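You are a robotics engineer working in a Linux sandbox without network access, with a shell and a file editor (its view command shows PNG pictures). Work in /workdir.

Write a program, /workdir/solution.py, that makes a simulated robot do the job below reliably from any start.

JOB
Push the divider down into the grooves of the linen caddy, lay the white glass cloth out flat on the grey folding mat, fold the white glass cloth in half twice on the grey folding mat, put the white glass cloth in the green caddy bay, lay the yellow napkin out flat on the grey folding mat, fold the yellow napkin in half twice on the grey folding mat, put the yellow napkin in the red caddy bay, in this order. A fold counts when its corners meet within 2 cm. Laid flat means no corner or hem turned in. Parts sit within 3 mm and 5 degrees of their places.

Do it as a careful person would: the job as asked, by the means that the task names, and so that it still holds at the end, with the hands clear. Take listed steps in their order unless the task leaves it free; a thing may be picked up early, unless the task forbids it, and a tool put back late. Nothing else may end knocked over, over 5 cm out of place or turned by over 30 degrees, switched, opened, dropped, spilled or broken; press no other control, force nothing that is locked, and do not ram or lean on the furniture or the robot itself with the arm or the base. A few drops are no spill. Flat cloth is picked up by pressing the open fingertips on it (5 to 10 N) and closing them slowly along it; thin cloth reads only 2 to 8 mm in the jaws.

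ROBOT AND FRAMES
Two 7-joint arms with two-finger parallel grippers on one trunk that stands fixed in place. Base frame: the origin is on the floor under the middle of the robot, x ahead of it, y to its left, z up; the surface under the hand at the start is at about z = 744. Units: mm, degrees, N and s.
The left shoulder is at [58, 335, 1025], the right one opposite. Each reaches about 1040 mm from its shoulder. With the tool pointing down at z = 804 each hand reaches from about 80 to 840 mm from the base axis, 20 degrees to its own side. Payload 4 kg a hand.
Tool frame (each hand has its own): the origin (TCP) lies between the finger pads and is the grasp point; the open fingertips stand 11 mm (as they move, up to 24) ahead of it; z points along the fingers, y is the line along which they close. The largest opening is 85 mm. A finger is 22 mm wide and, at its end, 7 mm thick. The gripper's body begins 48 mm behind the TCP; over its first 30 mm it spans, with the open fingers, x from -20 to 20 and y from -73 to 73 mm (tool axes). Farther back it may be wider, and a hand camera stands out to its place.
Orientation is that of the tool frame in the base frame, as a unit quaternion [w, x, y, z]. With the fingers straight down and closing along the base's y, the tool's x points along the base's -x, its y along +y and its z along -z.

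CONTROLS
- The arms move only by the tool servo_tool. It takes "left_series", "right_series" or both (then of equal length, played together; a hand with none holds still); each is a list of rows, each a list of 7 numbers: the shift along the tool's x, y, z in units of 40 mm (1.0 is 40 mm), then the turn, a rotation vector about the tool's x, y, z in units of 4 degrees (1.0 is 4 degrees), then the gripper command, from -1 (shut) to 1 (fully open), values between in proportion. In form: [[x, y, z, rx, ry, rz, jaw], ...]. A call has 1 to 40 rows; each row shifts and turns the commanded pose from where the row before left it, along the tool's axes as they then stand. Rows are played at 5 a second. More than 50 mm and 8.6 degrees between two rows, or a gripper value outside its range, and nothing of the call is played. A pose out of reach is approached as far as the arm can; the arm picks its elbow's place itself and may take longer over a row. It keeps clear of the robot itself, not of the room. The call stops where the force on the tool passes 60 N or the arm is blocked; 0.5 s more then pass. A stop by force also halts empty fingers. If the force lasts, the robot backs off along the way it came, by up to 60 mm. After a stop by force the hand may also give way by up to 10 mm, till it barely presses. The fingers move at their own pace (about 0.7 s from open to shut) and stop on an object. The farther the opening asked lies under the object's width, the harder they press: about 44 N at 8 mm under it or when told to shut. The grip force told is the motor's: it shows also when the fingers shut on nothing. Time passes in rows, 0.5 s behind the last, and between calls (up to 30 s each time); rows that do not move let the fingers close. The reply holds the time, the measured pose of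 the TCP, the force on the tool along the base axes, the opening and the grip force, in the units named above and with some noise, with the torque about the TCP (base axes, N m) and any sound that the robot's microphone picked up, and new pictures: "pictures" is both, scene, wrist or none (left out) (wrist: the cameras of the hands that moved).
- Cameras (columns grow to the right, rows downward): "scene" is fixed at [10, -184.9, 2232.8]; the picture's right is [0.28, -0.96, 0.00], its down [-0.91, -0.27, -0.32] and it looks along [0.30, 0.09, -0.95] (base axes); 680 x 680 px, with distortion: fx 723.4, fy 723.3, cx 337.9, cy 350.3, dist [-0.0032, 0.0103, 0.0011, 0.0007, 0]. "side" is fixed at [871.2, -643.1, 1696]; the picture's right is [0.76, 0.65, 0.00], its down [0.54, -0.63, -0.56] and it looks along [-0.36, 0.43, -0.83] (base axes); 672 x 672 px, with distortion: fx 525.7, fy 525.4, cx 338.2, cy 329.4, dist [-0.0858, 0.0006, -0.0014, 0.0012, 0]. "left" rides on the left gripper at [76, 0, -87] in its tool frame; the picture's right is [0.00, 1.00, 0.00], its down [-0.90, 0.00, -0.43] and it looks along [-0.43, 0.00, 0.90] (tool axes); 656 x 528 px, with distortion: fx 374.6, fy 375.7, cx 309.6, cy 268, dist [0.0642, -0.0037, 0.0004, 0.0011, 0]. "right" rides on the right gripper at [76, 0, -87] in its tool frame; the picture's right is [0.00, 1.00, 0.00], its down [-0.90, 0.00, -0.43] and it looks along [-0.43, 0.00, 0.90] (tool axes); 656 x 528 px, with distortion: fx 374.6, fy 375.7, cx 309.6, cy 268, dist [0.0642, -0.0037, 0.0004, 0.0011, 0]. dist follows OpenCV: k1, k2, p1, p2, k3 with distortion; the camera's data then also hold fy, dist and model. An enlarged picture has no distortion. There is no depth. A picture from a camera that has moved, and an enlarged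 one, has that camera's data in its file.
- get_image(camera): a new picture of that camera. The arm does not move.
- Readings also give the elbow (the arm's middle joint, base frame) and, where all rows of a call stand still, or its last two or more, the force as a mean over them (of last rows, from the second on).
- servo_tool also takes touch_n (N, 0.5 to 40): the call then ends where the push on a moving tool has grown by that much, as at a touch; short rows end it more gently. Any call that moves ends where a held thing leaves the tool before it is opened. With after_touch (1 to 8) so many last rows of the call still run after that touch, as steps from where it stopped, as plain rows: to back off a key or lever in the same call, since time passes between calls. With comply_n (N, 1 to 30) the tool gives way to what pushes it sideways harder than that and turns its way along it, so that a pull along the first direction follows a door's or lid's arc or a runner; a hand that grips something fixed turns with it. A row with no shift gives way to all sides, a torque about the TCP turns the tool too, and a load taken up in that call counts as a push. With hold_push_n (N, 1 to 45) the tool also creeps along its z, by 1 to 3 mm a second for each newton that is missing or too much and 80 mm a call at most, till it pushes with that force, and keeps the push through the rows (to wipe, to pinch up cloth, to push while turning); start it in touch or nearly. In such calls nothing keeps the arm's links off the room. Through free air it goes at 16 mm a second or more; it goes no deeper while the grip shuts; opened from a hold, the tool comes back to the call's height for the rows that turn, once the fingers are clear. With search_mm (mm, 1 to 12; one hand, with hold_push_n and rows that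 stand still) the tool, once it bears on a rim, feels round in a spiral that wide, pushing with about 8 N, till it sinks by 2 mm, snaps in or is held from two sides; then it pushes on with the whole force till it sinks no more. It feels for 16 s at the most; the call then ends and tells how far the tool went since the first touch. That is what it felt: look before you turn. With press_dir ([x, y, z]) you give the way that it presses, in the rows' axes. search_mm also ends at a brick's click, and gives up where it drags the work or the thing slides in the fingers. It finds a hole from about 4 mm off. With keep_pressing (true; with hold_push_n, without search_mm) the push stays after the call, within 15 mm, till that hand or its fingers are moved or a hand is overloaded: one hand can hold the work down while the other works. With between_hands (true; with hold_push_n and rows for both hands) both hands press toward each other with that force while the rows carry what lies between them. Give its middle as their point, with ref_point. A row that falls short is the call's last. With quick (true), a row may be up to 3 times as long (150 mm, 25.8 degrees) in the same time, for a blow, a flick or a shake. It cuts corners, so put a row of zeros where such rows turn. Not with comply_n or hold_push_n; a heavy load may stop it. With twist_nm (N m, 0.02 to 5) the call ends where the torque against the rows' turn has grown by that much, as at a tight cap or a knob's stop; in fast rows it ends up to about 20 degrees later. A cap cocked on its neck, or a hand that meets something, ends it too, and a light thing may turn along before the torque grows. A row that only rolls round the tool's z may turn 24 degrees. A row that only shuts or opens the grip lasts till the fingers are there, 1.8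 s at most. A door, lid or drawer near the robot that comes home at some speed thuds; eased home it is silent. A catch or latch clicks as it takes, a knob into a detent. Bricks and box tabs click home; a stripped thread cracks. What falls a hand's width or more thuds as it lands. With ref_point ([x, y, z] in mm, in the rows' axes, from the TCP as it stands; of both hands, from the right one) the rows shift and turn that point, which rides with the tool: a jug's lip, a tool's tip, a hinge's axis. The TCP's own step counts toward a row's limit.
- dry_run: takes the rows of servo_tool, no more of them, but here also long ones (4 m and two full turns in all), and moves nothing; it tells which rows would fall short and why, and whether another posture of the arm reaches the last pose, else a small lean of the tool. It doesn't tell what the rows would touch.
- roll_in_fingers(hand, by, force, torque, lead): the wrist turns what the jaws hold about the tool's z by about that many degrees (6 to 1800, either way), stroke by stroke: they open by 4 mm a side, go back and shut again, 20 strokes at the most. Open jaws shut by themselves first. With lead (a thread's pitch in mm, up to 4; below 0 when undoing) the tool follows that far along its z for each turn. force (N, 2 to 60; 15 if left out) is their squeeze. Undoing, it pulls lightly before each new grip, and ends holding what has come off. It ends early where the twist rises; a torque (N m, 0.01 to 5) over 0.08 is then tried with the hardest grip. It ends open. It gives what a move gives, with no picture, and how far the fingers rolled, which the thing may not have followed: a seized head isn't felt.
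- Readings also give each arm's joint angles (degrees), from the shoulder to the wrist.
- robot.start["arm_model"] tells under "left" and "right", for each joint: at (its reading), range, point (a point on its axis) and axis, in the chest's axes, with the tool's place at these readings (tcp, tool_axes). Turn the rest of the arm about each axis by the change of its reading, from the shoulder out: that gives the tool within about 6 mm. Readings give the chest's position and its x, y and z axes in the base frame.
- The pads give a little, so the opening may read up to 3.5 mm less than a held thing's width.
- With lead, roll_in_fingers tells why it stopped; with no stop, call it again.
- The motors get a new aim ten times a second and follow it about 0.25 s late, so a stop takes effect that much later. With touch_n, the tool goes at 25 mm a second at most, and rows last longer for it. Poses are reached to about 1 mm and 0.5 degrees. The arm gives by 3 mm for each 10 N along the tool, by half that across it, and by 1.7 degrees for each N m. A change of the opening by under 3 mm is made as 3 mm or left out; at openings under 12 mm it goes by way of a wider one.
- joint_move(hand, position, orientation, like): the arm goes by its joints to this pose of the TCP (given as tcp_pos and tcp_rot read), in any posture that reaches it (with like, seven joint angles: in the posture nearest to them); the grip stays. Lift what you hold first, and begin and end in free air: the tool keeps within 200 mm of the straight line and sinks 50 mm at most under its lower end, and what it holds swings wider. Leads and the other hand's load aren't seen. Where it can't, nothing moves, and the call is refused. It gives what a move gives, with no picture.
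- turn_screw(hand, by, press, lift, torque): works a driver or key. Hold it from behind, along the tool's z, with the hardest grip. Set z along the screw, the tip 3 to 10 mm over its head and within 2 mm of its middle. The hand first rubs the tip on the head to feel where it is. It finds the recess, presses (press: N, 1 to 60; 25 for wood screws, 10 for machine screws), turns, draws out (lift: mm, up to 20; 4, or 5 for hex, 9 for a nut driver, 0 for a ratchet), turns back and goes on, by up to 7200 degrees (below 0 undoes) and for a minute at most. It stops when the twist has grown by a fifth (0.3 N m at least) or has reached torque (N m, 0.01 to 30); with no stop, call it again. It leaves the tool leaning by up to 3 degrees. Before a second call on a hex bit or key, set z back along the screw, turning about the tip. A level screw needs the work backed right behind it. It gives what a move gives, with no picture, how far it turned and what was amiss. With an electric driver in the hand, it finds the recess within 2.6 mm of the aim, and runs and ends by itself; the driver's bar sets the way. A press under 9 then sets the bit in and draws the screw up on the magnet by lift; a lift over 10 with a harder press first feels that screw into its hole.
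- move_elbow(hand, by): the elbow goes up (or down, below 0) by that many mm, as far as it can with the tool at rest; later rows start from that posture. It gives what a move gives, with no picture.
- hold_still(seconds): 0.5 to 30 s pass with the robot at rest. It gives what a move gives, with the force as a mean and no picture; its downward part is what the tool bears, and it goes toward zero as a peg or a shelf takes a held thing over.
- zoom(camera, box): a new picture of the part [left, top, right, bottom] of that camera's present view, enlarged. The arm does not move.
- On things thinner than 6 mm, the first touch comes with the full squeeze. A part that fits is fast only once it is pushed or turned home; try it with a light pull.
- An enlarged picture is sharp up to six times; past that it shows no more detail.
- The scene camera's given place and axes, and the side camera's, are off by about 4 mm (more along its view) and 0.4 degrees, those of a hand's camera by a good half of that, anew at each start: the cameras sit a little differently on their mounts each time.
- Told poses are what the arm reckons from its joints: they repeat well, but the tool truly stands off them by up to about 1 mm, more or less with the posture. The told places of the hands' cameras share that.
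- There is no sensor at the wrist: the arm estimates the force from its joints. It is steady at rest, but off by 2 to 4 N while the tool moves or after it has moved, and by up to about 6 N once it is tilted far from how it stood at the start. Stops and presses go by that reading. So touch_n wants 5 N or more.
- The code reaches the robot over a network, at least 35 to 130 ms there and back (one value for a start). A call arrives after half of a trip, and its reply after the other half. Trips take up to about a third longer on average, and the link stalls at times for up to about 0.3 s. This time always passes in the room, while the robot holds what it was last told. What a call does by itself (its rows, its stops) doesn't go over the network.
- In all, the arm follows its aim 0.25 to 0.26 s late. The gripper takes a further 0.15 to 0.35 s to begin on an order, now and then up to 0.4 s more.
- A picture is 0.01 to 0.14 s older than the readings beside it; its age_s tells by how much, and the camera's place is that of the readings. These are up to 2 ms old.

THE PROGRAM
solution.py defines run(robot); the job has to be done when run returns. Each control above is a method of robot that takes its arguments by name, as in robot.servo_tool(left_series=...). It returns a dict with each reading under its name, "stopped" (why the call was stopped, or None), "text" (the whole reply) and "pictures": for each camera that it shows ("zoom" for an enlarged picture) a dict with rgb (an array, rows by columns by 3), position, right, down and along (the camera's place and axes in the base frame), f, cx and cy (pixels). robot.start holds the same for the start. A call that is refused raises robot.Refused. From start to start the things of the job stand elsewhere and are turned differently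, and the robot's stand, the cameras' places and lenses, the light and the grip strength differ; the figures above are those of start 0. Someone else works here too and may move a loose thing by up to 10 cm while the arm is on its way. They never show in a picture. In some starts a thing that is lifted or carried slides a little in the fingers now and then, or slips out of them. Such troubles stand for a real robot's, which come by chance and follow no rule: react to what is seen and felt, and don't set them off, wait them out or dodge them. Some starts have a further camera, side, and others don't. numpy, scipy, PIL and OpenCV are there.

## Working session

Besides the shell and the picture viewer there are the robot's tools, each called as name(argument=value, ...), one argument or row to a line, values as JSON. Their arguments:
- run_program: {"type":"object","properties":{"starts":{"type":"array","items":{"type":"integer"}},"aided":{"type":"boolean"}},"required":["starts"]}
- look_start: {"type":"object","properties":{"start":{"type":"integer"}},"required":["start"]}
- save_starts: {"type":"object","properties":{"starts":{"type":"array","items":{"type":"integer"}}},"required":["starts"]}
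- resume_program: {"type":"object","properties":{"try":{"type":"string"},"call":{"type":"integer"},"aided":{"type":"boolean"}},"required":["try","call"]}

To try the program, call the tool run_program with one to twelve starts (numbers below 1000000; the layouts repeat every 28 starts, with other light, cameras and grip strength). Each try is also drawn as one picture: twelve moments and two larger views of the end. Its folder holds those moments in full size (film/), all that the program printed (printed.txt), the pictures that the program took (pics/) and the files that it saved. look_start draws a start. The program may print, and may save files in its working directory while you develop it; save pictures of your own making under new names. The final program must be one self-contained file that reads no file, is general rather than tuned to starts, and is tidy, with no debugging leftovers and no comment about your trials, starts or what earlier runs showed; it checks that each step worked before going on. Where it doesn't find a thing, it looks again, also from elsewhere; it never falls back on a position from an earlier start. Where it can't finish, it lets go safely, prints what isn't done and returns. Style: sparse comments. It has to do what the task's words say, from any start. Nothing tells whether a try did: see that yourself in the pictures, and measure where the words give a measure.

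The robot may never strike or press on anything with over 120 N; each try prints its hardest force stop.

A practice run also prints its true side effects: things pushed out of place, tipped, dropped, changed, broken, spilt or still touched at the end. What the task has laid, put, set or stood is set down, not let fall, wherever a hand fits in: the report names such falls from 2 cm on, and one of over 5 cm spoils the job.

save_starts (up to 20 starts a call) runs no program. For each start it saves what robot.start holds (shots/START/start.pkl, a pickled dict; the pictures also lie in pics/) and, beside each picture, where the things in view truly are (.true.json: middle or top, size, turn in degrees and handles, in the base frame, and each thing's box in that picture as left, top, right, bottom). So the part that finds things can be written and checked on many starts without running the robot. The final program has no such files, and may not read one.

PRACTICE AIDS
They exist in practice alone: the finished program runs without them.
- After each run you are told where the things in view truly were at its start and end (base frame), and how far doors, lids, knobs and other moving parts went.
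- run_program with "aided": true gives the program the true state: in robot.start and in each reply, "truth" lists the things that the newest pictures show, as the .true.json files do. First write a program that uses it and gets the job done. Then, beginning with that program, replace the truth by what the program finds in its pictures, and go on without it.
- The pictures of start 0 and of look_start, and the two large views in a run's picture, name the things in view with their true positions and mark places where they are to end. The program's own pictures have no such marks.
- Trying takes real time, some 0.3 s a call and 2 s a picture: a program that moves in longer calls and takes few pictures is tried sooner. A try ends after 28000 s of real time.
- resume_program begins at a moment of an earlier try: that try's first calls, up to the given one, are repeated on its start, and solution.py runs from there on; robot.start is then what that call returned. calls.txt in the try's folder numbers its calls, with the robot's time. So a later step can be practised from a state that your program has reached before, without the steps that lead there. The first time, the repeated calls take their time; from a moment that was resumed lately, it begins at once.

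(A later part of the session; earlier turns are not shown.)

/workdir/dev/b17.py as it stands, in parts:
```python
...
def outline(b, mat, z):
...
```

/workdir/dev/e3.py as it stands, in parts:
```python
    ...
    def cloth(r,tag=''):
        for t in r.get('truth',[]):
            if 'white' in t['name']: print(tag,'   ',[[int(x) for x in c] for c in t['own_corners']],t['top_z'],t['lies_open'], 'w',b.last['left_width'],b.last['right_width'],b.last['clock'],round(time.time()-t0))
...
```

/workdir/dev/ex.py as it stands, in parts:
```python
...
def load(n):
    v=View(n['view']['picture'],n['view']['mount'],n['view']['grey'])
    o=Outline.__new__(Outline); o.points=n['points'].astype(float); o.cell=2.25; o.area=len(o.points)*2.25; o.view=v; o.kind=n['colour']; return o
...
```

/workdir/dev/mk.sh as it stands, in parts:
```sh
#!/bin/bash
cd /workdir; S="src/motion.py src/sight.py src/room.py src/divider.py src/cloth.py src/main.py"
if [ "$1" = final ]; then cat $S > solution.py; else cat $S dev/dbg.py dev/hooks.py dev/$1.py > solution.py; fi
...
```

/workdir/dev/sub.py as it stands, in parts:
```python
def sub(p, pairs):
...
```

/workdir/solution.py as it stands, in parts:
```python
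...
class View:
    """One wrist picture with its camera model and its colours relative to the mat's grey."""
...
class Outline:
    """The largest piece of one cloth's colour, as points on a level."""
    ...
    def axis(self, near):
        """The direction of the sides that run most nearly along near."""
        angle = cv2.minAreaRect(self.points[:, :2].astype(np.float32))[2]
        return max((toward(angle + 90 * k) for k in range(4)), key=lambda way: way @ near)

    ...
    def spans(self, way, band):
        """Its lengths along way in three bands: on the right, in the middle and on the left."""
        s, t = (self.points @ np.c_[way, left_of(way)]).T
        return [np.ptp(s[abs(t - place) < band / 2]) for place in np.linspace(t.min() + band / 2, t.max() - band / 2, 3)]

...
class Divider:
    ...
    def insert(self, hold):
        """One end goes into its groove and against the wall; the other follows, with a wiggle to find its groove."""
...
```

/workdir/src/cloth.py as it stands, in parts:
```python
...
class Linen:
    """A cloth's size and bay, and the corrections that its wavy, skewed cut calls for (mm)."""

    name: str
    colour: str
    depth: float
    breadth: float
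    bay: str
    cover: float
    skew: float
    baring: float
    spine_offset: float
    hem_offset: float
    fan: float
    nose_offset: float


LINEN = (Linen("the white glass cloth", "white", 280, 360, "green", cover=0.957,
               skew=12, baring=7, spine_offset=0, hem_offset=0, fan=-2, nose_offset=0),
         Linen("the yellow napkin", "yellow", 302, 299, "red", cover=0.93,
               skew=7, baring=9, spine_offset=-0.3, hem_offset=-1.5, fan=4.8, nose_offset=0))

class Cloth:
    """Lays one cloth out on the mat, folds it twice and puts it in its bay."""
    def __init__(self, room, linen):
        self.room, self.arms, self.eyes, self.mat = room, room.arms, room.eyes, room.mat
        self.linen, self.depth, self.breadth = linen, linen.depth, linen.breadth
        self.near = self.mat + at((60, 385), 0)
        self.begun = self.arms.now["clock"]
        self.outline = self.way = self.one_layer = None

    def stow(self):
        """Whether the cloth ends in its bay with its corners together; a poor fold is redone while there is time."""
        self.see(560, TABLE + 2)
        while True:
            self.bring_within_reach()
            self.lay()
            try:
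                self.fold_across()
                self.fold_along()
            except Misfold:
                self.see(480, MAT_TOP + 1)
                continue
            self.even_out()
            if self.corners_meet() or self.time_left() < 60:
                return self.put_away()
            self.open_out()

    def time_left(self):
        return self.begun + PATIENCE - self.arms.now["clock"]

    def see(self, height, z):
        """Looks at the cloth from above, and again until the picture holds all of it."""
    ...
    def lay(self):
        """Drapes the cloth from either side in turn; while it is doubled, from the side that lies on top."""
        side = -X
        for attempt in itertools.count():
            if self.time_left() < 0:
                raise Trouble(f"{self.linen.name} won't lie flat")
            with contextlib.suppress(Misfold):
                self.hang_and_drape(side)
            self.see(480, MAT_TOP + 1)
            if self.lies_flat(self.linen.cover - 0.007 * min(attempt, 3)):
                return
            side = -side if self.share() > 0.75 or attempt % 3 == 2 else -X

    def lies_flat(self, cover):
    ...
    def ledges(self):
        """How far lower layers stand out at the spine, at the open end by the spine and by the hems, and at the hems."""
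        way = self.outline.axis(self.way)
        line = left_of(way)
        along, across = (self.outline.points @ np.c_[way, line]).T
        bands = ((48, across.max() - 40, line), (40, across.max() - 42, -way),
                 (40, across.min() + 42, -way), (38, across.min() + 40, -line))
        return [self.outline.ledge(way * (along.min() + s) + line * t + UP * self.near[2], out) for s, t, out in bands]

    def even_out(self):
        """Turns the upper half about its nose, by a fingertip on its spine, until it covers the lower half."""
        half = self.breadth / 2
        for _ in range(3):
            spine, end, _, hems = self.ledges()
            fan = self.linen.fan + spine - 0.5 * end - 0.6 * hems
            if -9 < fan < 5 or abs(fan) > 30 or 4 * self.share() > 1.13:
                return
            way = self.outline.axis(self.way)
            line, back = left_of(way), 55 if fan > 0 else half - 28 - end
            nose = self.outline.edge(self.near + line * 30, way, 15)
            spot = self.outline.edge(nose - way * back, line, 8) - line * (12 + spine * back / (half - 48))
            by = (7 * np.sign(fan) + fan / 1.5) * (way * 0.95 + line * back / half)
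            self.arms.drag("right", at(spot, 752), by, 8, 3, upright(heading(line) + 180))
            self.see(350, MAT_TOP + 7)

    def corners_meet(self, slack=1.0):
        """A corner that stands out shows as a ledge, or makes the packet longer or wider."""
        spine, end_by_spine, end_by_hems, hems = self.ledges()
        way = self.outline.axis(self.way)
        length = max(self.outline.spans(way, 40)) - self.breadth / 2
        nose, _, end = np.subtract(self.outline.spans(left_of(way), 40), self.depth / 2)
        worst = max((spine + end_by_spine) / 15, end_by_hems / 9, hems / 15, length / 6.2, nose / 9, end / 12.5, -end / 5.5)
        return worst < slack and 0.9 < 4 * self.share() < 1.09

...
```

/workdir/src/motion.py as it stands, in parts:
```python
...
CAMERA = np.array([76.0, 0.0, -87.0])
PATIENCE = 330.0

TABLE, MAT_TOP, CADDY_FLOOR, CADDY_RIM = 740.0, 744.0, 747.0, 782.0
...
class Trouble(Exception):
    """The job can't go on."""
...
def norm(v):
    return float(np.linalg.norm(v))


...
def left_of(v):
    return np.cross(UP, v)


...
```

run_program(
  starts=[6,18,387,365,378,372,377,389,374,364,385,368],
  aided=true,
)

```text
start 6: the program ran to its end; ended at 491 s after 207 calls; force stops 0; side effects: none; picture: runs/063_start6/film.png
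truly, at the start (base frame, mm): linen caddy middle [518.0, -532.0, 761.0], turned -173.0 degrees; divider middle [746.0, -59.0, 781.0], turned -74.0 degrees; white glass cloth middle [455.0, 252.0, 742.0], its own corners [[302.0, 433.0, 741.0], [318.0, 72.0, 745.0], [599.0, 76.0, 746.0], [582.0, 437.0, 742.0]], 100% lying open; grey folding mat top [485.0, -95.0, 744.0], turned -90.0 degrees; green caddy bay top [506.0, -433.0, 747.0], turned -173.0 degrees; yellow napkin middle [701.0, 295.0, 740.0], its own corners [[557.0, 464.0, 741.0], [533.0, 163.0, 741.0], [835.0, 133.0, 741.0], [859.0, 435.0, 742.0]], 100% lying open; red caddy bay top [530.0, -631.0, 747.0], turned -173.0 degrees; leaflet middle [790.0, -409.0, 873.0], turned -87.0 degrees
truly, at the end (base frame, mm): linen caddy middle [526.0, -559.0, 761.0], turned -172.0 degrees; divider middle [527.0, -558.0, 781.0], turned -172.0 degrees; white glass cloth middle [513.0, -450.0, 751.0], its own corners [[428.0, -378.0, 751.0], [441.0, -379.0, 748.0], [440.0, -375.0, 749.0], [435.0, -376.0, 751.0]], 27% lying open; grey folding mat top [485.0, -95.0, 744.0], turned -90.0 degrees; green caddy bay top [512.0, -460.0, 747.0], turned -172.0 degrees; yellow napkin middle [539.0, -643.0, 751.0], its own corners [[440.0, -600.0, 753.0], [460.0, -588.0, 748.0], [465.0, -584.0, 748.0], [449.0, -587.0, 748.0]], 27% lying open; red caddy bay top [540.0, -658.0, 747.0], turned -172.0 degrees; leaflet middle [790.0, -409.0, 873.0], turned -87.0 degrees

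start 18: the program ran to its end; ended at 573 s after 233 calls; force stops 0; side effects: none; picture: runs/063_start18/film.png
truly, at the start (base frame, mm): linen caddy middle [624.0, -434.0, 761.0], turned -173.0 degrees; divider middle [817.0, 83.0, 781.0], turned -85.0 degrees; white glass cloth middle [531.0, 399.0, 741.0], its own corners [[443.0, 619.0, 741.0], [355.0, 273.0, 716.0], [611.0, 186.0, 746.0], [710.0, 534.0, 741.0]], 100% lying open; grey folding mat top [585.0, 5.0, 744.0], turned -90.0 degrees; green caddy bay top [613.0, -335.0, 747.0], turned -173.0 degrees; yellow napkin middle [797.0, 333.0, 741.0], its own corners [[679.0, 521.0, 741.0], [613.0, 225.0, 742.0], [908.0, 153.0, 741.0], [974.0, 448.0, 742.0]], 100% lying open; red caddy bay top [635.0, -533.0, 747.0], turned -173.0 degrees; slotted rest middle [817.0, 83.0, 752.0], turned -85.0 degrees
truly, at the end (base frame, mm): linen caddy middle [629.0, -446.0, 761.0], turned -173.0 degrees; divider middle [630.0, -446.0, 781.0], turned -173.0 degrees; white glass cloth middle [620.0, -336.0, 751.0], its own corners [[533.0, -266.0, 749.0], [545.0, -267.0, 748.0], [544.0, -262.0, 749.0], [549.0, -260.0, 751.0]], 27% lying open; grey folding mat top [585.0, 5.0, 744.0], turned -90.0 degrees; green caddy bay top [618.0, -347.0, 747.0], turned -173.0 degrees; yellow napkin middle [644.0, -544.0, 751.0], its own corners [[557.0, -482.0, 749.0], [568.0, -483.0, 748.0], [569.0, -482.0, 748.0], [566.0, -477.0, 749.0]], 26% lying open; red caddy bay top [641.0, -546.0, 747.0], turned -173.0 degrees; leaflet middle [919.0, -381.0, 873.0], turned -86.0 degrees

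start 387: the program ran to its end; ended at 414 s after 167 calls; force stops 0; side effects: none; picture: runs/063_start387/film.png
truly, at the start (base frame, mm): linen caddy middle [556.0, -523.0, 761.0], turned -177.0 degrees; divider middle [714.0, -54.0, 781.0], turned -95.0 degrees; white glass cloth middle [438.0, 310.0, 741.0], its own corners [[258.0, 462.0, 735.0], [334.0, 110.0, 747.0], [610.0, 161.0, 742.0], [532.0, 514.0, 741.0]], 100% lying open; grey folding mat top [485.0, -95.0, 744.0], turned -90.0 degrees; green caddy bay top [551.0, -424.0, 747.0], turned -177.0 degrees; yellow napkin middle [673.0, 278.0, 740.0], its own corners [[517.0, 436.0, 741.0], [516.0, 134.0, 741.0], [819.0, 127.0, 741.0], [820.0, 429.0, 742.0]], 100% lying open; red caddy bay top [561.0, -623.0, 747.0], turned -177.0 degrees; slotted rest middle [714.0, -54.0, 752.0], turned -95.0 degrees
truly, at the end (base frame, mm): linen caddy middle [559.0, -539.0, 761.0], turned -177.0 degrees; divider middle [560.0, -538.0, 781.0], turned -177.0 degrees; white glass cloth middle [557.0, -427.0, 751.0], its own corners [[479.0, -349.0, 753.0], [489.0, -350.0, 748.0], [491.0, -349.0, 750.0], [498.0, -348.0, 757.0]], 26% lying open; grey folding mat top [485.0, -95.0, 744.0], turned -90.0 degrees; green caddy bay top [553.0, -439.0, 747.0], turned -177.0 degrees; yellow napkin middle [673.0, 278.0, 740.0], its own corners [[517.0, 436.0, 741.0], [516.0, 134.0, 741.0], [819.0, 127.0, 741.0], [820.0, 429.0, 742.0]], 100% lying open; red caddy bay top [565.0, -638.0, 747.0], turned -177.0 degrees; leaflet middle [844.0, -413.0, 873.0], turned -86.0 degrees
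Stopped: time. Not done: the yellow napkin.

start 365: the program ran to its end; ended at 511 s after 211 calls; force stops 0; side effects: none; picture: runs/063_start365/film.png
truly, at the start (base frame, mm): linen caddy middle [564.0, -583.0, 761.0], turned -84.0 degrees; divider middle [782.0, -137.0, 781.0], turned -112.0 degrees; white glass cloth middle [470.0, 184.0, 741.0], its own corners [[320.0, 367.0, 740.0], [331.0, 6.0, 741.0], [611.0, 6.0, 748.0], [599.0, 367.0, 741.0]], 100% lying open; grey folding mat top [535.0, -195.0, 744.0], turned -90.0 degrees; green caddy bay top [465.0, -593.0, 747.0], turned -84.0 degrees; yellow napkin middle [682.0, 192.0, 740.0], its own corners [[537.0, 360.0, 741.0], [515.0, 58.0, 741.0], [818.0, 31.0, 741.0], [839.0, 333.0, 742.0]], 100% lying open; red caddy bay top [664.0, -573.0, 747.0], turned -84.0 degrees
truly, at the end (base frame, mm): linen caddy middle [565.0, -583.0, 761.0], turned -84.0 degrees; divider middle [565.0, -584.0, 781.0], turned -84.0 degrees; white glass cloth middle [471.0, -592.0, 751.0], its own corners [[387.0, -516.0, 751.0], [396.0, -523.0, 748.0], [394.0, -518.0, 750.0], [402.0, -513.0, 751.0]], 27% lying open; grey folding mat top [535.0, -195.0, 744.0], turned -90.0 degrees; green caddy bay top [465.0, -593.0, 747.0], turned -84.0 degrees; yellow napkin middle [670.0, -569.0, 751.0], its own corners [[579.0, -515.0, 749.0], [591.0, -513.0, 748.0], [593.0, -511.0, 748.0], [582.0, -511.0, 749.0]], 27% lying open; red caddy bay top [664.0, -573.0, 747.0], turned -84.0 degrees; leaflet middle [905.0, -487.0, 873.0], turned -88.0 degrees

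start 378: the program ran to its end; ended at 569 s after 241 calls; force stops 0; side effects: none; picture: runs/063_start378/film.png
truly, at the start (base frame, mm): linen caddy middle [601.0, -518.0, 761.0], turned -89.0 degrees; divider middle [796.0, -82.0, 781.0], turned -90.0 degrees; white glass cloth middle [525.0, 227.0, 741.0], its own corners [[379.0, 413.0, 741.0], [382.0, 52.0, 741.0], [662.0, 46.0, 746.0], [659.0, 407.0, 742.0]], 100% lying open; grey folding mat top [585.0, -145.0, 744.0], turned -90.0 degrees; green caddy bay top [501.0, -521.0, 747.0], turned -89.0 degrees; yellow napkin middle [767.0, 269.0, 740.0], its own corners [[592.0, 405.0, 741.0], [630.0, 105.0, 741.0], [932.0, 138.0, 741.0], [893.0, 438.0, 742.0]], 100% lying open; red caddy bay top [701.0, -516.0, 747.0], turned -89.0 degrees; slotted rest middle [796.0, -82.0, 752.0], turned -90.0 degrees
truly, at the end (base frame, mm): linen caddy middle [600.0, -514.0, 761.0], turned -88.0 degrees; divider middle [599.0, -514.0, 781.0], turned -89.0 degrees; white glass cloth middle [503.0, -517.0, 751.0], its own corners [[424.0, -434.0, 756.0], [435.0, -441.0, 748.0], [436.0, -438.0, 750.0], [442.0, -431.0, 750.0]], 27% lying open; grey folding mat top [585.0, -145.0, 744.0], turned -90.0 degrees; green caddy bay top [500.0, -517.0, 747.0], turned -88.0 degrees; yellow napkin middle [703.0, -507.0, 750.0], its own corners [[616.0, -447.0, 750.0], [624.0, -449.0, 748.0], [625.0, -446.0, 748.0], [624.0, -439.0, 749.0]], 27% lying open; red caddy bay top [700.0, -512.0, 747.0], turned -88.0 degrees; leaflet middle [926.0, -496.0, 873.0], turned -88.0 degrees

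start 372: the program ran to its end; ended at 531 s after 227 calls; force stops 0; side effects: none; picture: runs/063_start372/film.png
truly, at the start (base frame, mm): linen caddy middle [484.0, -579.0, 761.0], turned -92.0 degrees; divider middle [662.0, -154.0, 781.0], turned -79.0 degrees; white glass cloth middle [376.0, 200.0, 741.0], its own corners [[197.0, 332.0, 706.0], [292.0, -10.0, 745.0], [561.0, 69.0, 742.0], [448.0, 412.0, 741.0]], 100% lying open; grey folding mat top [435.0, -195.0, 744.0], turned -90.0 degrees; green caddy bay top [384.0, -576.0, 747.0], turned -92.0 degrees; yellow napkin middle [655.0, 148.0, 741.0], its own corners [[500.0, 307.0, 741.0], [496.0, 5.0, 746.0], [800.0, -5.0, 741.0], [804.0, 298.0, 742.0]], 100% lying open; red caddy bay top [584.0, -581.0, 747.0], turned -92.0 degrees; slotted rest middle [662.0, -154.0, 752.0], turned -79.0 degrees; leaflet middle [814.0, -479.0, 873.0], turned -90.0 degrees
truly, at the end (base frame, mm): linen caddy middle [484.0, -578.0, 761.0], turned -92.0 degrees; divider middle [484.0, -578.0, 781.0], turned -92.0 degrees; white glass cloth middle [386.0, -575.0, 751.0], its own corners [[304.0, -495.0, 748.0], [324.0, -495.0, 748.0], [325.0, -492.0, 749.0], [320.0, -489.0, 750.0]], 27% lying open; grey folding mat top [435.0, -195.0, 744.0], turned -90.0 degrees; green caddy bay top [384.0, -576.0, 747.0], turned -92.0 degrees; yellow napkin middle [589.0, -581.0, 751.0], its own corners [[508.0, -513.0, 752.0], [518.0, -512.0, 748.0], [524.0, -511.0, 748.0], [519.0, -506.0, 749.0]], 27% lying open; red caddy bay top [584.0, -581.0, 747.0], turned -92.0 degrees; leaflet middle [814.0, -479.0, 873.0], turned -90.0 degrees
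Not done properly: the white glass cloth is in its bay, but its corners don't seem to meet.

start 377: the program ran to its end; ended at 542 s after 220 calls; force stops 0; side effects: none; picture: runs/063_start377/film.png
truly, at the start (base frame, mm): linen caddy middle [479.0, -484.0, 761.0], turned -80.0 degrees; divider middle [658.0, -112.0, 781.0], turned -103.0 degrees; white glass cloth middle [384.0, 290.0, 741.0], its own corners [[221.0, 462.0, 740.0], [258.0, 103.0, 746.0], [538.0, 123.0, 744.0], [500.0, 482.0, 741.0]], 100% lying open; grey folding mat top [435.0, -95.0, 744.0], turned -90.0 degrees; green caddy bay top [381.0, -501.0, 747.0], turned -80.0 degrees; yellow napkin middle [615.0, 311.0, 740.0], its own corners [[423.0, 422.0, 741.0], [502.0, 131.0, 741.0], [797.0, 204.0, 741.0], [717.0, 496.0, 742.0]], 100% lying open; red caddy bay top [578.0, -468.0, 747.0], turned -80.0 degrees; leaflet middle [814.0, -370.0, 873.0], turned -90.0 degrees; slotted rest middle [658.0, -112.0, 752.0], turned -103.0 degrees
truly, at the end (base frame, mm): linen caddy middle [478.0, -482.0, 761.0], turned -80.0 degrees; divider middle [478.0, -482.0, 781.0], turned -80.0 degrees; white glass cloth middle [381.0, -502.0, 751.0], its own corners [[287.0, -436.0, 752.0], [304.0, -437.0, 748.0], [304.0, -432.0, 749.0], [301.0, -428.0, 751.0]], 28% lying open; grey folding mat top [435.0, -95.0, 744.0], turned -90.0 degrees; green caddy bay top [380.0, -499.0, 747.0], turned -80.0 degrees; yellow napkin middle [579.0, -461.0, 751.0], its own corners [[485.0, -408.0, 750.0], [494.0, -412.0, 748.0], [495.0, -411.0, 748.0], [492.0, -404.0, 749.0]], 27% lying open; red caddy bay top [577.0, -465.0, 747.0], turned -80.0 degrees; leaflet middle [814.0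, -370.0, 873.0], turned -90.0 degrees

start 389: the program ran to its end; ended at 559 s after 231 calls; force stops 0; side effects: none; picture: runs/063_start389/film.png
truly, at the start (base frame, mm): linen caddy middle [572.0, -447.0, 761.0], turned 77.0 degrees; divider middle [750.0, 44.0, 781.0], turned -95.0 degrees; white glass cloth middle [504.0, 315.0, 742.0], its own corners [[346.0, 492.0, 741.0], [372.0, 132.0, 745.0], [652.0, 143.0, 748.0], [626.0, 503.0, 741.0]], 100% lying open; grey folding mat top [535.0, -45.0, 744.0], turned -90.0 degrees; green caddy bay top [669.0, -470.0, 747.0], turned 77.0 degrees; yellow napkin middle [735.0, 261.0, 741.0], its own corners [[625.0, 453.0, 741.0], [547.0, 161.0, 745.0], [839.0, 77.0, 741.0], [917.0, 369.0, 742.0]], 100% lying open; red caddy bay top [475.0, -424.0, 747.0], turned 77.0 degrees; slotted rest middle [750.0, 44.0, 752.0], turned -95.0 degrees
truly, at the end (base frame, mm): linen caddy middle [572.0, -443.0, 761.0], turned 77.0 degrees; divider middle [572.0, -442.0, 781.0], turned -104.0 degrees; white glass cloth middle [669.0, -473.0, 751.0], its own corners [[599.0, -387.0, 748.0], [621.0, -382.0, 748.0], [621.0, -379.0, 750.0], [632.0, -374.0, 752.0]], 29% lying open; grey folding mat top [535.0, -45.0, 744.0], turned -90.0 degrees; green caddy bay top [670.0, -466.0, 747.0], turned 77.0 degrees; yellow napkin middle [476.0, -417.0, 750.0], its own corners [[404.0, -339.0, 751.0], [417.0, -341.0, 748.0], [417.0, -339.0, 748.0], [412.0, -334.0, 749.0]], 27% lying open; red caddy bay top [475.0, -420.0, 747.0], turned 77.0 degrees
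Not done properly: the white glass cloth is in its bay, but its corners don't seem to meet.

start 374: the program ran to its end; ended at 527 s after 222 calls; force stops 0; side effects: none; picture: runs/063_start374/film.png
truly, at the start (base frame, mm): linen caddy middle [524.0, -465.0, 761.0], turned -83.0 degrees; divider middle [711.0, -80.0, 781.0], turned -93.0 degrees; white glass cloth middle [422.0, 290.0, 741.0], its own corners [[274.0, 474.0, 741.0], [281.0, 114.0, 741.0], [561.0, 111.0, 750.0], [553.0, 472.0, 741.0]], 100% lying open; grey folding mat top [485.0, -95.0, 744.0], turned -90.0 degrees; green caddy bay top [424.0, -477.0, 747.0], turned -83.0 degrees; yellow napkin middle [688.0, 261.0, 741.0], its own corners [[512.0, 397.0, 741.0], [552.0, 97.0, 746.0], [854.0, 131.0, 741.0], [814.0, 431.0, 742.0]], 100% lying open; red caddy bay top [623.0, -452.0, 747.0], turned -83.0 degrees; slotted rest middle [711.0, -80.0, 752.0], turned -93.0 degrees; leaflet middle [855.0, -385.0, 873.0], turned -90.0 degrees
truly, at the end (base frame, mm): linen caddy middle [522.0, -464.0, 761.0], turned -83.0 degrees; divider middle [522.0, -463.0, 781.0], turned -83.0 degrees; white glass cloth middle [429.0, -476.0, 752.0], its own corners [[345.0, -399.0, 749.0], [355.0, -406.0, 748.0], [354.0, -400.0, 750.0], [358.0, -395.0, 751.0]], 27% lying open; grey folding mat top [485.0, -95.0, 744.0], turned -90.0 degrees; green caddy bay top [423.0, -476.0, 747.0], turned -83.0 degrees; yellow napkin middle [631.0, -449.0, 752.0], its own corners [[521.0, -414.0, 747.0], [539.0, -416.0, 748.0], [673.0, -334.0, 760.0], [682.0, -333.0, 769.0]], 35% lying open; red caddy bay top [621.0, -451.0, 747.0], turned -83.0 degrees; leaflet middle [855.0, -385.0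, 873.0], turned -90.0 degrees
Not done properly: the yellow napkin is in its bay, but its corners don't seem to meet.

start 364: the program ran to its end; ended at 563 s after 226 calls; force stops 0; side effects: none; picture: runs/063_start364/film.png
truly, at the start (base frame, mm): linen caddy middle [555.0, -443.0, 761.0], turned 88.0 degrees; divider middle [758.0, 33.0, 781.0], turned -91.0 degrees; white glass cloth middle [471.0, 290.0, 742.0], its own corners [[336.0, 484.0, 741.0], [319.0, 124.0, 738.0], [597.0, 101.0, 745.0], [615.0, 462.0, 741.0]], 100% lying open; grey folding mat top [535.0, -45.0, 744.0], turned -90.0 degrees; green caddy bay top [655.0, -447.0, 747.0], turned 88.0 degrees; yellow napkin middle [695.0, 288.0, 741.0], its own corners [[524.0, 430.0, 741.0], [553.0, 129.0, 745.0], [856.0, 152.0, 741.0], [826.0, 453.0, 742.0]], 100% lying open; red caddy bay top [455.0, -439.0, 747.0], turned 88.0 degrees; slotted rest middle [758.0, 33.0, 752.0], turned -91.0 degrees
truly, at the end (base frame, mm): linen caddy middle [556.0, -442.0, 761.0], turned 88.0 degrees; divider middle [556.0, -442.0, 781.0], turned -92.0 degrees; white glass cloth middle [653.0, -454.0, 751.0], its own corners [[564.0, -379.0, 747.0], [591.0, -374.0, 748.0], [596.0, -375.0, 750.0], [582.0, -374.0, 748.0]], 29% lying open; grey folding mat top [535.0, -45.0, 744.0], turned -90.0 degrees; green caddy bay top [656.0, -447.0, 747.0], turned 88.0 degrees; yellow napkin middle [453.0, -443.0, 750.0], its own corners [[378.0, -367.0, 748.0], [374.0, -383.0, 748.0], [378.0, -382.0, 749.0], [387.0, -364.0, 748.0]], 27% lying open; red caddy bay top [456.0, -438.0, 747.0], turned 88.0 degrees
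Not done properly: the white glass cloth is in its bay, but its corners don't seem to meet.

start 385: the program ran to its end; ended at 538 s after 219 calls; force stops 0; side effects: none; picture: runs/063_start385/film.png
truly, at the start (base frame, mm): linen caddy middle [595.0, -411.0, 761.0], turned -89.0 degrees; divider middle [765.0, 37.0, 781.0], turned -94.0 degrees; white glass cloth middle [468.0, 374.0, 740.0], its own corners [[304.0, 528.0, 712.0], [362.0, 175.0, 741.0], [638.0, 223.0, 742.0], [564.0, 577.0, 741.0]], 100% lying open; grey folding mat top [535.0, -45.0, 744.0], turned -90.0 degrees; green caddy bay top [495.0, -413.0, 747.0], turned -89.0 degrees; yellow napkin middle [734.0, 304.0, 741.0], its own corners [[641.0, 505.0, 741.0], [538.0, 221.0, 741.0], [821.0, 112.0, 741.0], [924.0, 396.0, 742.0]], 100% lying open; red caddy bay top [695.0, -410.0, 747.0], turned -89.0 degrees
truly, at the end (base frame, mm): linen caddy middle [595.0, -408.0, 761.0], turned -89.0 degrees; divider middle [595.0, -407.0, 781.0], turned -89.0 degrees; white glass cloth middle [497.0, -406.0, 751.0], its own corners [[417.0, -325.0, 752.0], [428.0, -331.0, 748.0], [428.0, -326.0, 749.0], [429.0, -321.0, 751.0]], 27% lying open; grey folding mat top [535.0, -45.0, 744.0], turned -90.0 degrees; green caddy bay top [495.0, -409.0, 747.0], turned -89.0 degrees; yellow napkin middle [701.0, -402.0, 751.0], its own corners [[620.0, -340.0, 751.0], [624.0, -342.0, 748.0], [624.0, -340.0, 748.0], [621.0, -334.0, 749.0]], 27% lying open; red caddy bay top [695.0, -406.0, 747.0], turned -89.0 degrees; leaflet middle [914.0, -320.0, 873.0], turned -90.0 degrees

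start 368: the program ran to its end; ended at 540 s after 216 calls; force stops 0; side effects: none; picture: runs/063_start368/film.png
truly, at the start (base frame, mm): linen caddy middle [644.0, -452.0, 761.0], turned -87.0 degrees; divider middle [837.0, -29.0, 781.0], turned -100.0 degrees; white glass cloth middle [539.0, 287.0, 741.0], its own corners [[446.0, 505.0, 741.0], [357.0, 156.0, 733.0], [624.0, 77.0, 745.0], [715.0, 426.0, 742.0]], 100% lying open; grey folding mat top [585.0, -95.0, 744.0], turned -90.0 degrees; green caddy bay top [544.0, -457.0, 747.0], turned -87.0 degrees; yellow napkin middle [798.0, 272.0, 740.0], its own corners [[678.0, 458.0, 741.0], [616.0, 162.0, 741.0], [912.0, 94.0, 741.0], [973.0, 390.0, 742.0]], 100% lying open; red caddy bay top [744.0, -447.0, 747.0], turned -87.0 degrees
truly, at the end (base frame, mm): linen caddy middle [643.0, -448.0, 761.0], turned -87.0 degrees; divider middle [643.0, -447.0, 781.0], turned -87.0 degrees; white glass cloth middle [545.0, -451.0, 751.0], its own corners [[463.0, -375.0, 754.0], [477.0, -379.0, 748.0], [473.0, -374.0, 750.0], [470.0, -370.0, 751.0]], 27% lying open; grey folding mat top [585.0, -95.0, 744.0], turned -90.0 degrees; green caddy bay top [543.0, -453.0, 747.0], turned -87.0 degrees; yellow napkin middle [745.0, -439.0, 752.0], its own corners [[654.0, -382.0, 749.0], [684.0, -377.0, 748.0], [664.0, -381.0, 748.0], [654.0, -382.0, 748.0]], 26% lying open; red caddy bay top [743.0, -443.0, 747.0], turned -87.0 degrees; leaflet middle [964.0, -370.0, 873.0], turned -90.0 degrees
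```

```bash
cd /workdir; for n in 6 18 387 365 378 372 377 389 374 364 385 368; do echo "== $n"; grep -E "VARIANT|divider home|REDO|TROUBLE|THIN|!!|SPREAD|judge|flat\?.*NO" runs/063_start$n/log.txt | grep -v "released" | sed -e 's/^\[[0-9]*\] //' -e 's/ see / /' -e 's/, / /g' -e 's/ at \[[-0-9 ]*\].*//' -e 's/SPREAD/S/' -e 's/white/w/' -e 's/yellow/y/' | cut -c1-90; done
```

```text
== 6
divider home True 92
VARIANT 12
w a [0 -5 3 2] b [7 -5 -5 3] S 14
w a [-1 -3 4 1] b [6 -3 -4 1] S 11
judge 1.0 E [8 3 2 3] L [2 1 2] W [4 2 7] 1.02 OK
w gripped a [-2 -3 4 1] b [6 -3 -4 1] S 11
w a [-1 -4 2 3] b [8 -5 -4 1] S 14
w a [0 -2 1 2] b [8 -5 -4 1] S 14
judge 1.4 E [8 3 4 2] L [-3 -3 0] W [5 5 11] 1.02 OK
VARIANT 22
y a [5 -3 -2 0] b [9 -8 -10 8] S 21
judge 1.0 E [0 0 0 4] L [1 -2 -4] W [-1 4 13] 0.99 REDO
y gripped a [5 -3 -2 0] b [10 -8 -10 9] S 22
y a [-8 1 4 3] b [15 -7 -12 4] S 30
judge 1.4 E [10 0 3 0] L [0 -3 -1] W [3 3 16] 0.99 OK
== 18
  !! 67.4 stopped in row 13 (right hand): the held thing left the tool; the commanded pose
divider home True 127
VARIANT 22
w a [3 -6 0 2] b [6 2 1 -8] S 14
judge 1.0 E [3 3 0 0] L [0 -3 -6] W [5 -1 4] 0.97 OK
w gripped a [0 -5 1 4] b [8 0 1 -9] S 17
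w a [-2 -5 1 5] b [10 -2 -1 -7] S 18
w a [0 -4 1 3] b [10 -2 -1 -7] S 17
judge 1.4 E [5 3 4 0] L [-3 -5 -5] W [6 2 11] 1.0 OK
VARIANT 12
y a [5 -4 -3 2] b [10 -6 -10 6] S 21
y a [4 -3 -2 1] b [4 -1 -5 2] S 12
y a [4 -3 -2 1] b [1 2 -2 -1] S 7
judge 1.0 E [0 3 0 2] L [-1 -3 -9] W [-4 -4 -3] 0.92 OK
y gripped a [6 -6 -3 3] b [3 2 -3 -1] S 12
y a [0 -2 -1 4] b [8 -3 -4 -1] S 12
judge 1.4 E [3 0 0 0] L [1 -4 -6] W [-1 -2 7] 0.96 OK
== 387
divider home True 96
VARIANT 12
flat? [326 280 362 277] 0.97 [101 106 99 101] NO
flat? [355 272 327 275] 0.95 [95 104 102 102] NO
w a [1 -3 -1 3] b [8 2 0 -10] S 18
judge 1.0 E [3 6 2 0] L [1 0 -5] W [2 0 5] 0.98 OK
w gripped a [-3 -2 1 4] b [10 1 -1 -10] S 22
w a [-1 -2 -1 5] b [11 0 -2 -9] S 20
w a [1 -1 0 0] b [10 0 -2 -9] S 19
judge 1.4 E [3 3 4 0] L [-3 -3 -4] W [5 1 9] 1.0 OK
VARIANT 12
TROUBLE time
== 365
divider home True 93
VARIANT 22
w a [8 -9 -1 1] b [2 4 3 -9] S 17
judge 1.0 E [2 4 2 2] L [4 0 -6] W [6 -3 1] 0.99 OK
w gripped a [4 -8 0 4] b [5 1 2 -9] S 15
w a [2 -6 0 4] b [8 -1 1 -8] S 15
judge 1.4 E [3 2 3 3] L [3 0 -1] W [6 1 8] 1.02 OK
VARIANT 22
y a [9 -7 -4 2] b [3 -8 -5 10] S 20
y a [8 -6 -5 3] b [1 -1 -3 4] S 14
judge 1.0 E [4 0 0 8] L [0 -5 -5] W [-4 -5 1] 0.94 OK
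y gripped a [7 -7 -4 4] b [1 -1 -4 4] S 15
y a [-2 -1 1 2] b [7 -5 -7 4] S 15
judge 1.4 E [8 0 0 0] L [0 -4 -4] W [-4 3 9] 0.96 OK
== 378
divider home True 94
VARIANT 12
flat? [327 281 363 278] 0.971 [92 102 97 99] NO
w a [4 -4 -2 1] b [8 2 0 -9] S 18
judge 1.0 E [3 4 2 3] L [-1 -3 -9] W [6 0 5] 0.97 OK
w gripped a [3 -5 -2 3] b [8 1 0 -9] S 18
w a [2 -5 -2 5] b [10 -1 -2 -8] S 19
judge 1.4 E [3 2 2 3] L [3 -1 -1] W [5 2 10] 1.02 OK
VARIANT 22
  !! 390.0 stopped in row 1 (left hand): the held thing left the tool; the commanded pose 
y a [9 -6 -5 2] b [2 -4 -3 5] S 16
y a [5 -4 -3 3] b [2 -2 -2 2] S 10
y a [5 -4 -3 2] b [-2 1 2 -1] S 9
judge 1.0 E [3 3 0 6] L [-1 -4 -3] W [1 -5 -2] 0.95 OK
y gripped a [6 -6 -4 5] b [0 2 1 -2] S 12
y a [-2 -4 -1 6] b [6 -2 -3 -2] S 11
judge 1.4 E [3 0 0 0] L [2 -3 -1] W [0 -3 5] 0.96 OK
== 372
divider home True 95
VARIANT 22
w a [4 -5 -1 3] b [10 -2 -5 -2] S 16
judge 1.0 E [9 3 2 3] L [2 1 3] W [7 2 14] 1.04 REDO
w gripped a [2 -5 -1 3] b [10 -3 -5 -2] S 16
w a [-2 -2 1 4] b [14 -6 -7 -2] S 21
judge 1.4 E [12 3 2 4] L [2 2 6] W [6 5 20] 1.06 REDO
VARIANT 12
y a [2 -4 -1 3] b [10 -4 -12 7] S 22
y a [1 -3 -1 2] b [5 1 -8 2] S 13
y a [2 -3 -1 2] b [1 5 -3 -3] S 9
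judge 1.0 E [0 3 0 4] L [-2 -3 -8] W [-2 -4 -2] 0.93 OK
y gripped a [2 -4 -1 3] b [3 4 -4 -2] S 9
y a [-3 -1 0 5] b [9 -1 -7 -2] S 17
judge 1.4 E [3 0 0 0] L [0 -4 -4] W [-2 -2 6] 0.96 OK
== 377
divider home True 95
VARIANT 12
w a [5 -7 -1 4] b [8 -2 -3 -4] S 16
judge 1.0 E [6 2 3 0] L [2 1 1] W [6 3 11] 1.03 OK
w gripped a [4 -8 -1 4] b [9 -3 -3 -4] S 17
w a [-1 -5 0 5] b [12 -4 -5 -3] S 18
judge 1.4 E [8 2 2 4] L [3 1 3] W [6 5 16] 1.05 OK
VARIANT 22
y a [6 -4 -2 0] b [9 -6 -10 7] S 20
y a [5 -3 -2 0] b [4 -2 -5 3] S 11
y a [5 -3 -2 0] b [-1 2 -1 0] S 8
judge 1.0 E [0 4 0 4] L [1 -2 -7] W [-3 -5 -4] 0.93 OK
y gripped a [7 -6 -4 3] b [0 2 -1 -1] S 13
y a [2 -4 -3 5] b [6 -2 -3 -1] S 11
judge 1.4 E [3 0 0 0] L [1 -4 -7] W [-3 -2 5] 0.94 OK
== 389
divider home True 94
VARIANT 22
w a [0 -3 2 2] b [7 3 1 -11] S 18
judge 1.0 E [3 6 2 0] L [-1 0 -5] W [3 -2 4] 0.97 OK
w gripped a [-7 -1 4 5] b [13 1 -1 -12] S 28
w a [-11 -1 2 10] b [17 -3 -2 -12] S 36
judge 1.4 E [13 3 12 0] L [3 0 -1] W [5 11 19] 1.05 REDO
VARIANT 22
y a [7 -8 -6 7] b [11 -12 -10 11] S 27
y a [7 -7 -6 6] b [9 -9 -7 7] S 23
y a [6 -5 -5 4] b [6 -6 -4 5] S 17
y a [5 -5 -3 3] b [3 -3 -2 2] S 12
judge 1.0 E [0 0 0 4] L [-2 -4 -4] W [0 -5 -6] 0.94 REDO
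y gripped a [4 -4 -3 3] b [5 -4 -3 2] S 12
y a [-3 -2 0 4] b [8 -5 -5 2] S 13
judge 1.4 E [6 0 0 0] L [0 -3 0] W [2 0 10] 0.99 OK
== 374
divider home True 93
VARIANT 12
w a [5 -7 0 3] b [4 -1 2 -5] S 13
judge 1.0 E [3 3 2 0] L [3 -1 -5] W [5 -1 2] 0.98 OK
w gripped a [5 -7 -1 3] b [5 -2 2 -5] S 14
w a [2 -6 0 4] b [8 -2 -1 -5] S 14
judge 1.4 E [3 0 2 3] L [3 -1 0] W [5 1 6] 1.01 OK
VARIANT 12
judge 1.0 E [0 36 0 0] L [4 6 -43] W [31 85 76] 1.35 REDO
judge 1.4 E [0 4 0 0] L [1 33 6] W [-1 35 -49] 1.28 REDO
== 364
divider home True 97
VARIANT 22
flat? [340 259 364 268] 0.941 [102 102 101 99] NO
w a [6 -6 -4 4] b [10 -1 -8 -1] S 20
judge 1.0 E [8 2 2 0] L [3 1 2] W [6 1 12] 1.03 OK
w gripped a [1 -3 -2 4] b [16 -3 -10 -3] S 26
w a [-4 2 1 1] b [19 -8 -13 1] S 32
judge 1.4 E [20 0 2 4] L [-1 1 4] W [5 11 27] 1.06 REDO
VARIANT 12
y a [22 -19 -17 13] b [-14 14 10 -9] S 50
judge 1.0 E [3 0 0 19] L [15 8 -3] W [-1 4 6] 1.01 REDO
y gripped a [18 -18 -16 16] b [-6 10 5 -8] S 40
y a [7 -9 -8 10] b [2 5 1 -7] S 23
judge 1.4 E [0 0 0 6] L [2 -6 -2] W [-2 -4 4] 0.97 OK
== 385
divider home True 97
VARIANT 12
w a [4 -6 -1 4] b [6 -1 -1 -3] S 13
judge 1.0 E [3 2 2 0] L [2 0 -1] W [5 0 6] 0.98 OK
w gripped a [4 -6 -1 4] b [6 -2 -1 -3] S 13
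w a [1 -5 0 5] b [8 -2 -2 -4] S 13
judge 1.4 E [3 0 0 2] L [2 0 5] W [5 1 9] 1.02 OK
VARIANT 22
y a [6 -6 -3 3] b [2 -5 -7 11] S 19
y a [6 -6 -4 4] b [-6 5 2 -1] S 16
judge 1.0 E [3 5 0 10] L [0 -1 -3] W [-1 -6 -3] 0.95 OK
y gripped a [6 -8 -4 5] b [-4 4 1 -1] S 16
y a [-1 -3 -1 5] b [2 -2 -2 1] S 9
judge 1.4 E [10 0 0 6] L [-1 -3 -2] W [1 2 1] 0.96 OK
== 368
divider home True 98
VARIANT 22
w a [5 -8 0 4] b [2 -2 1 0] S 15
judge 1.0 E [4 0 0 5] L [2 0 -1] W [5 2 1] 1.0 OK
w gripped a [6 -9 -1 4] b [2 -2 1 0] S 16
w a [0 -5 0 5] b [8 -6 -2 0] S 16
judge 1.4 E [6 2 0 0] L [1 0 5] W [4 3 8] 1.03 OK
VARIANT 22
y a [7 -6 -1 0] b [-1 -12 2 11] S 24
y a [6 -6 -1 1] b [-1 -11 2 10] S 22
judge 1.0 E [5 0 0 14] L [0 -6 -5] W [-2 -7 4] 0.91 OK
y gripped a [6 -8 1 1] b [0 -10 1 9] S 22
y a [-1 2 0 -1] b [10 -20 0 10] S 30
judge 1.4 E [0 0 0 6] L [-4 -2 3] W [-1 -5 -1] 0.94 OK
```

```bash
cd /workdir; for n in 6 18 365 378 372 377 389 364 385 368; do grep -E "DONE|ledges" runs/063_start$n/log.txt | grep DONE | tr '\n' ' '; grep -B1 -m2 "ledges" runs/063_start$n/log.txt | grep -o " t [0-9]*" | tr '\n' ' '; echo; done; for n in 365 377 385 6; do grep -E "stage" runs/063_start$n/log.txt | tail -5 | sed -e 's/^\[[0-9]*\] *//' -e 's/, / /g'; done; grep -A12 "VARIANT" runs/063_start374/log.txt | tail -12 | cut -c1-150; ls -la --time-style=full-iso solution.py runs/063_start18/log.txt
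```

```text
[1193] DONE True white 307 [2130] DONE True yellow 488  t 260  t 455 
[1315] DONE True white 336 [2473] DONE True yellow 569  t 298  t 513 
[1207] DONE True white 301 [2318] DONE True yellow 508  t 269  t 460 
[1403] DONE True white 337 [2589] DONE True yellow 566  t 306  t 501 
[1282] DONE False white 308 [2407] DONE True yellow 528  t 277  t 477 
[1200] DONE True white 304 [2395] DONE True yellow 538  t 272  t 467 
[1362] DONE False white 311 [2591] DONE True yellow 555  t 262  t 481 
[1458] DONE False white 351 [2558] DONE True yellow 560  t 316  t 525 
[1193] DONE True white 314 [2306] DONE True yellow 534  t 283  t 486 
[1305] DONE True white 315 [2435] DONE True yellow 536  t 267  t 488 
stage gate a [0 -2 2 0] b [5 -5 -6 5] z [3 1 1 2] tail [80 74] 3.2
stage wall a [3 -3 -1 1] b [7 -5 -7 5] z [14 9 9 11] tail [102 57] 3.2
stage mid a [-1 -1 1 2] b [8 -4 -7 3] z [5 4 4 5] tail [104 57] 3.2
stage high a [-2 -1 1 2] b [8 -5 -6 4] z [5 4 4 5] tail [112 57] 3.2
stage down a [-2 -1 1 2] b [7 -5 -7 4] z [5 4 4 5] tail [125 58] 3.2
stage gate a [3 -5 -2 3] b [4 -1 -2 -1] z [3 1 1 2] tail [85 76] 4.7
stage wall a [4 -4 -1 1] b [6 -2 -3 -1] z [14 11 12 10] tail [109 58] 4.7
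stage mid a [1 -3 -2 4] b [7 -2 -3 -2] z [6 4 4 6] tail [108 59] 4.7
stage high a [1 -3 -2 4] b [7 -2 -3 -2] z [6 4 4 5] tail [116 59] 4.7
stage down a [1 -3 -2 4] b [6 -2 -3 -1] z [6 4 4 5] tail [129 59] 4.7
stage gate a [2 -4 -1 4] b [0 0 -1 1] z [4 1 1 2] tail [65 82] 2.9
stage wall a [6 -4 -1 0] b [1 -1 -1 1] z [10 8 8 5] tail [102 51] 2.9
stage mid a [0 -3 -1 5] b [2 -2 -2 1] z [8 4 4 5] tail [105 56] 2.9
stage high a [-1 -3 -1 5] b [2 -2 -2 1] z [8 4 4 5] tail [110 58] 2.9
stage down a [-1 -3 -1 5] b [2 -2 -2 1] z [8 4 4 5] tail [124 56] 2.9
stage gate a [-1 0 1 1] b [12 -9 -11 8] z [6 1 1 1] tail [101 55] 3.1
stage wall a [0 -2 2 -1] b [14 -10 -11 6] z [15 12 11 9] tail [95 54] 3.1
stage mid a [-2 2 1 -1] b [16 -11 -11 6] z [53 44 47 46] tail [116 55] 3.1
stage high a [-9 1 4 3] b [14 -6 -12 4] z [9 4 4 4] tail [110 61] 3.1
stage down a [-8 1 4 3] b [15 -7 -12 4] z [9 4 4 4] tail [124 60] 3.1
[1276] yellow see [[26, 490, -3], [66, 190, 2], [368, 224, -3], [328, 524, -2]] 746.0 1.0 err ([[3, 0], [2, 3], [-1, 3], [-1, 2]], np.True_) t 307
[1276]   drag left [-8, 36, 0]
[1316] yellow see [[28, 499, -3], [46, 230, -3], [349, 222, -3], [331, 523, -2]] 764.0 0.98 err ([[1, 0], [3, 3], [-1, 3], [0, 2]], np.True_) t 318
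[1399]   pinch [(2.0, 35.4), (2.0, 35.7)]
[1534] yellow see [[-158, 144, 2], [-156, -151, 1], [143, -163, 1], [141, 139, 2]] 753.0 1.0 err ([[4, 0], [3, 4], [1, 3], [3, 1]], np.True_) t 362
[1534] flat? [291, 297, 300, 298] 0.964 [90, 90, 97, 92] OK
[1633]   pinch [(2.0, 36.1), (2.0, 35.4)]
[1742] yellow see gapL [7, 8] gapR [3, 3] len 301 296 [[-60, -154, 1], [-129, 134, 1]] 758.0 0.53 t 401 
[1742] strip ok
[1742]   drag right [2, -7, 0]
[1773]   drag right [9, 2, 0]
[1808] yellow see gapL [9, 0] gapR [-2, 3] len 294 296 [[-60, -154, 1], [-129, 134, 1]] 759.0 0.53 t 418 
-rw-r--r-- 1 agent agent  5227 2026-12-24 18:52:56.957436301 +0000 runs/063_start18/log.txt
-rw-r--r-- 1 agent agent 72211 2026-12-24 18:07:51.511807528 +0000 solution.py
```

```bash
cd /workdir; python3 - <<'E'
import sys; sys.path.insert(0,'dev')
from sub import sub
sub('src/motion.py',[("PATIENCE = 330.0\n","")])
sub('src/cloth.py',[
('''"""A cloth's size and bay, and the corrections that its wavy, skewed cut calls for (mm)."""''','''"""A cloth's size and bay, the time (s) up to which it is redone, and corrections for its wavy cut (mm)."""'''),
("    cover: float\n","    deadline: float\n    cover: float\n"),
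('"green", cover=0.957','"green", deadline=340, cover=0.957'),
('"red", cover=0.93','"red", deadline=575, cover=0.93'),
("fan=-2, nose_offset=0","fan=0.5, nose_offset=0"),
("fan=4.8, nose_offset=0","fan=4.8, nose_offset=18"),
('        self.begun = self.arms.now["clock"]\n',''),
('''            except Misfold:
                self.see(480''','''            except Misfold:
                if self.late():
                    raise Trouble(f"{self.linen.name} won't fold squarely")
                self.see(480'''),
("self.time_left() < 60","self.late()"),
('''    def time_left(self):
        return self.begun + PATIENCE - self.arms.now["clock"]
''','''    def late(self):
        return self.arms.now["clock"] > self.linen.deadline
'''),
('''            if self.time_left() < 0:
                raise Trouble(f"{self.linen.name} won't lie flat")
''',''),
('''                return
            side = -side''','''                return
            if self.late():
                raise Trouble(f"{self.linen.name} won't lie flat")
            side = -side'''),
('''            spine, end, _, hems = self.ledges()
''','''            way = self.outline.axis(self.way)
            spine, end, _, hems = self.ledges()
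            spine = max(spine, self.outline.spans(left_of(way), 40)[2] - self.depth / 2 - 4.5)
'''),
('''                return
            way = self.outline.axis(self.way)
            line, back''','''                return
            line, back'''),
('''hems / 15, length / 6.2, nose / 9, end / 12.5, -end / 5.5)''','''hems / 15, (hems - end_by_spine) / 12,
                    length / 6.2, nose / 9, end / 12.5, -end / 7.5)'''),
])
E
dev/mk.sh final; python3 - <<'E'
import sys,glob,pickle; sys.path.insert(0,'/workdir')
from solution import *
class A:
    now={'clock':0}
    def drag(self,*a): self.d=np.round(a[2]).tolist(); raise StopIteration
class Rm: arms=A(); eyes=None; mat=np.zeros(3)
for d in sorted(glob.glob('runs/063_start*')):
    out=[]
    for f in sorted(glob.glob(d+'/note*.pkl')):
        n=pickle.load(open(f,'rb'))
        if n['tag']!='see' or n['way'] is None or n['C'].mean(0)[1]-n['mat'][1]<-150: continue
        v=View(n['view']['picture'],n['view']['mount'],n['view']['grey'])
        o=Outline.__new__(Outline); o.points=n['points'].astype(float); o.cell=2.25; o.area=len(o.points)*2.25; o.view=v; o.kind=n['colour']
        c=Cloth(Rm,LINEN[n['colour']=='yellow']); c.outline=o; c.way=n['way']; c.near=n['near']; C=n['C']
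        try: c.even_out(); r='-'
        except StopIteration: r='drag'
        out.append('%s%d:%s:%s'%(n['colour'][0],max(norm(p-q) for p in C for q in C),r,'ok' if c.corners_meet() else 'NO'))
    print(d[9:],*out,c.late())
E
sed -n '/def stow/,/def see/p;/def lay/,/def lies_flat/p' solution.py
```

```text
start18 w14:-:ok y21:drag:ok y11:drag:ok y7:-:ok False
start364 w20:drag:ok y49:-:NO False
start365 w17:-:ok y19:drag:NO y13:-:ok False
start368 w14:-:ok y24:drag:NO y22:-:NO False
start372 w16:drag:NO y22:drag:ok y13:drag:ok y9:-:ok False
start374 w13:-:ok y221:-:NO False
start377 w16:drag:ok y20:drag:ok y11:drag:ok y8:-:ok False
start378 w17:-:ok y15:drag:ok y10:drag:ok y9:-:ok False
start385 w12:-:ok y19:drag:NO y16:-:ok False
start387 w18:-:ok False
start389 w18:-:ok y27:drag:ok y23:drag:ok y16:drag:ok y11:-:ok False
start6 w13:drag:ok w10:drag:ok y20:drag:NO False
    def stow(self):
        """Whether the cloth ends in its bay with its corners together; a poor fold is redone while there is time."""
        self.see(560, TABLE + 2)
        while True:
            self.bring_within_reach()
            self.lay()
            try:
                self.fold_across()
                self.fold_along()
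            except Misfold:
                if self.late():
                    raise Trouble(f"{self.linen.name} won't fold squarely")
                self.see(480, MAT_TOP + 1)
                continue
            self.even_out()
            if self.corners_meet() or self.late():
                return self.put_away()
            self.open_out()

    def late(self):
        return self.arms.now["clock"] > self.linen.deadline

    def see(self, height, z):
    def lay(self):
        """Drapes the cloth from either side in turn; while it is doubled, from the side that lies on top."""
        side = -X
        for attempt in itertools.count():
            with contextlib.suppress(Misfold):
                self.hang_and_drape(side)
            self.see(480, MAT_TOP + 1)
            if self.lies_flat(self.linen.cover - 0.007 * min(attempt, 3)):
                return
            if self.late():
                raise Trouble(f"{self.linen.name} won't lie flat")
            side = -side if self.share() > 0.75 or attempt % 3 == 2 else -X

    def lies_flat(self, cover):
```

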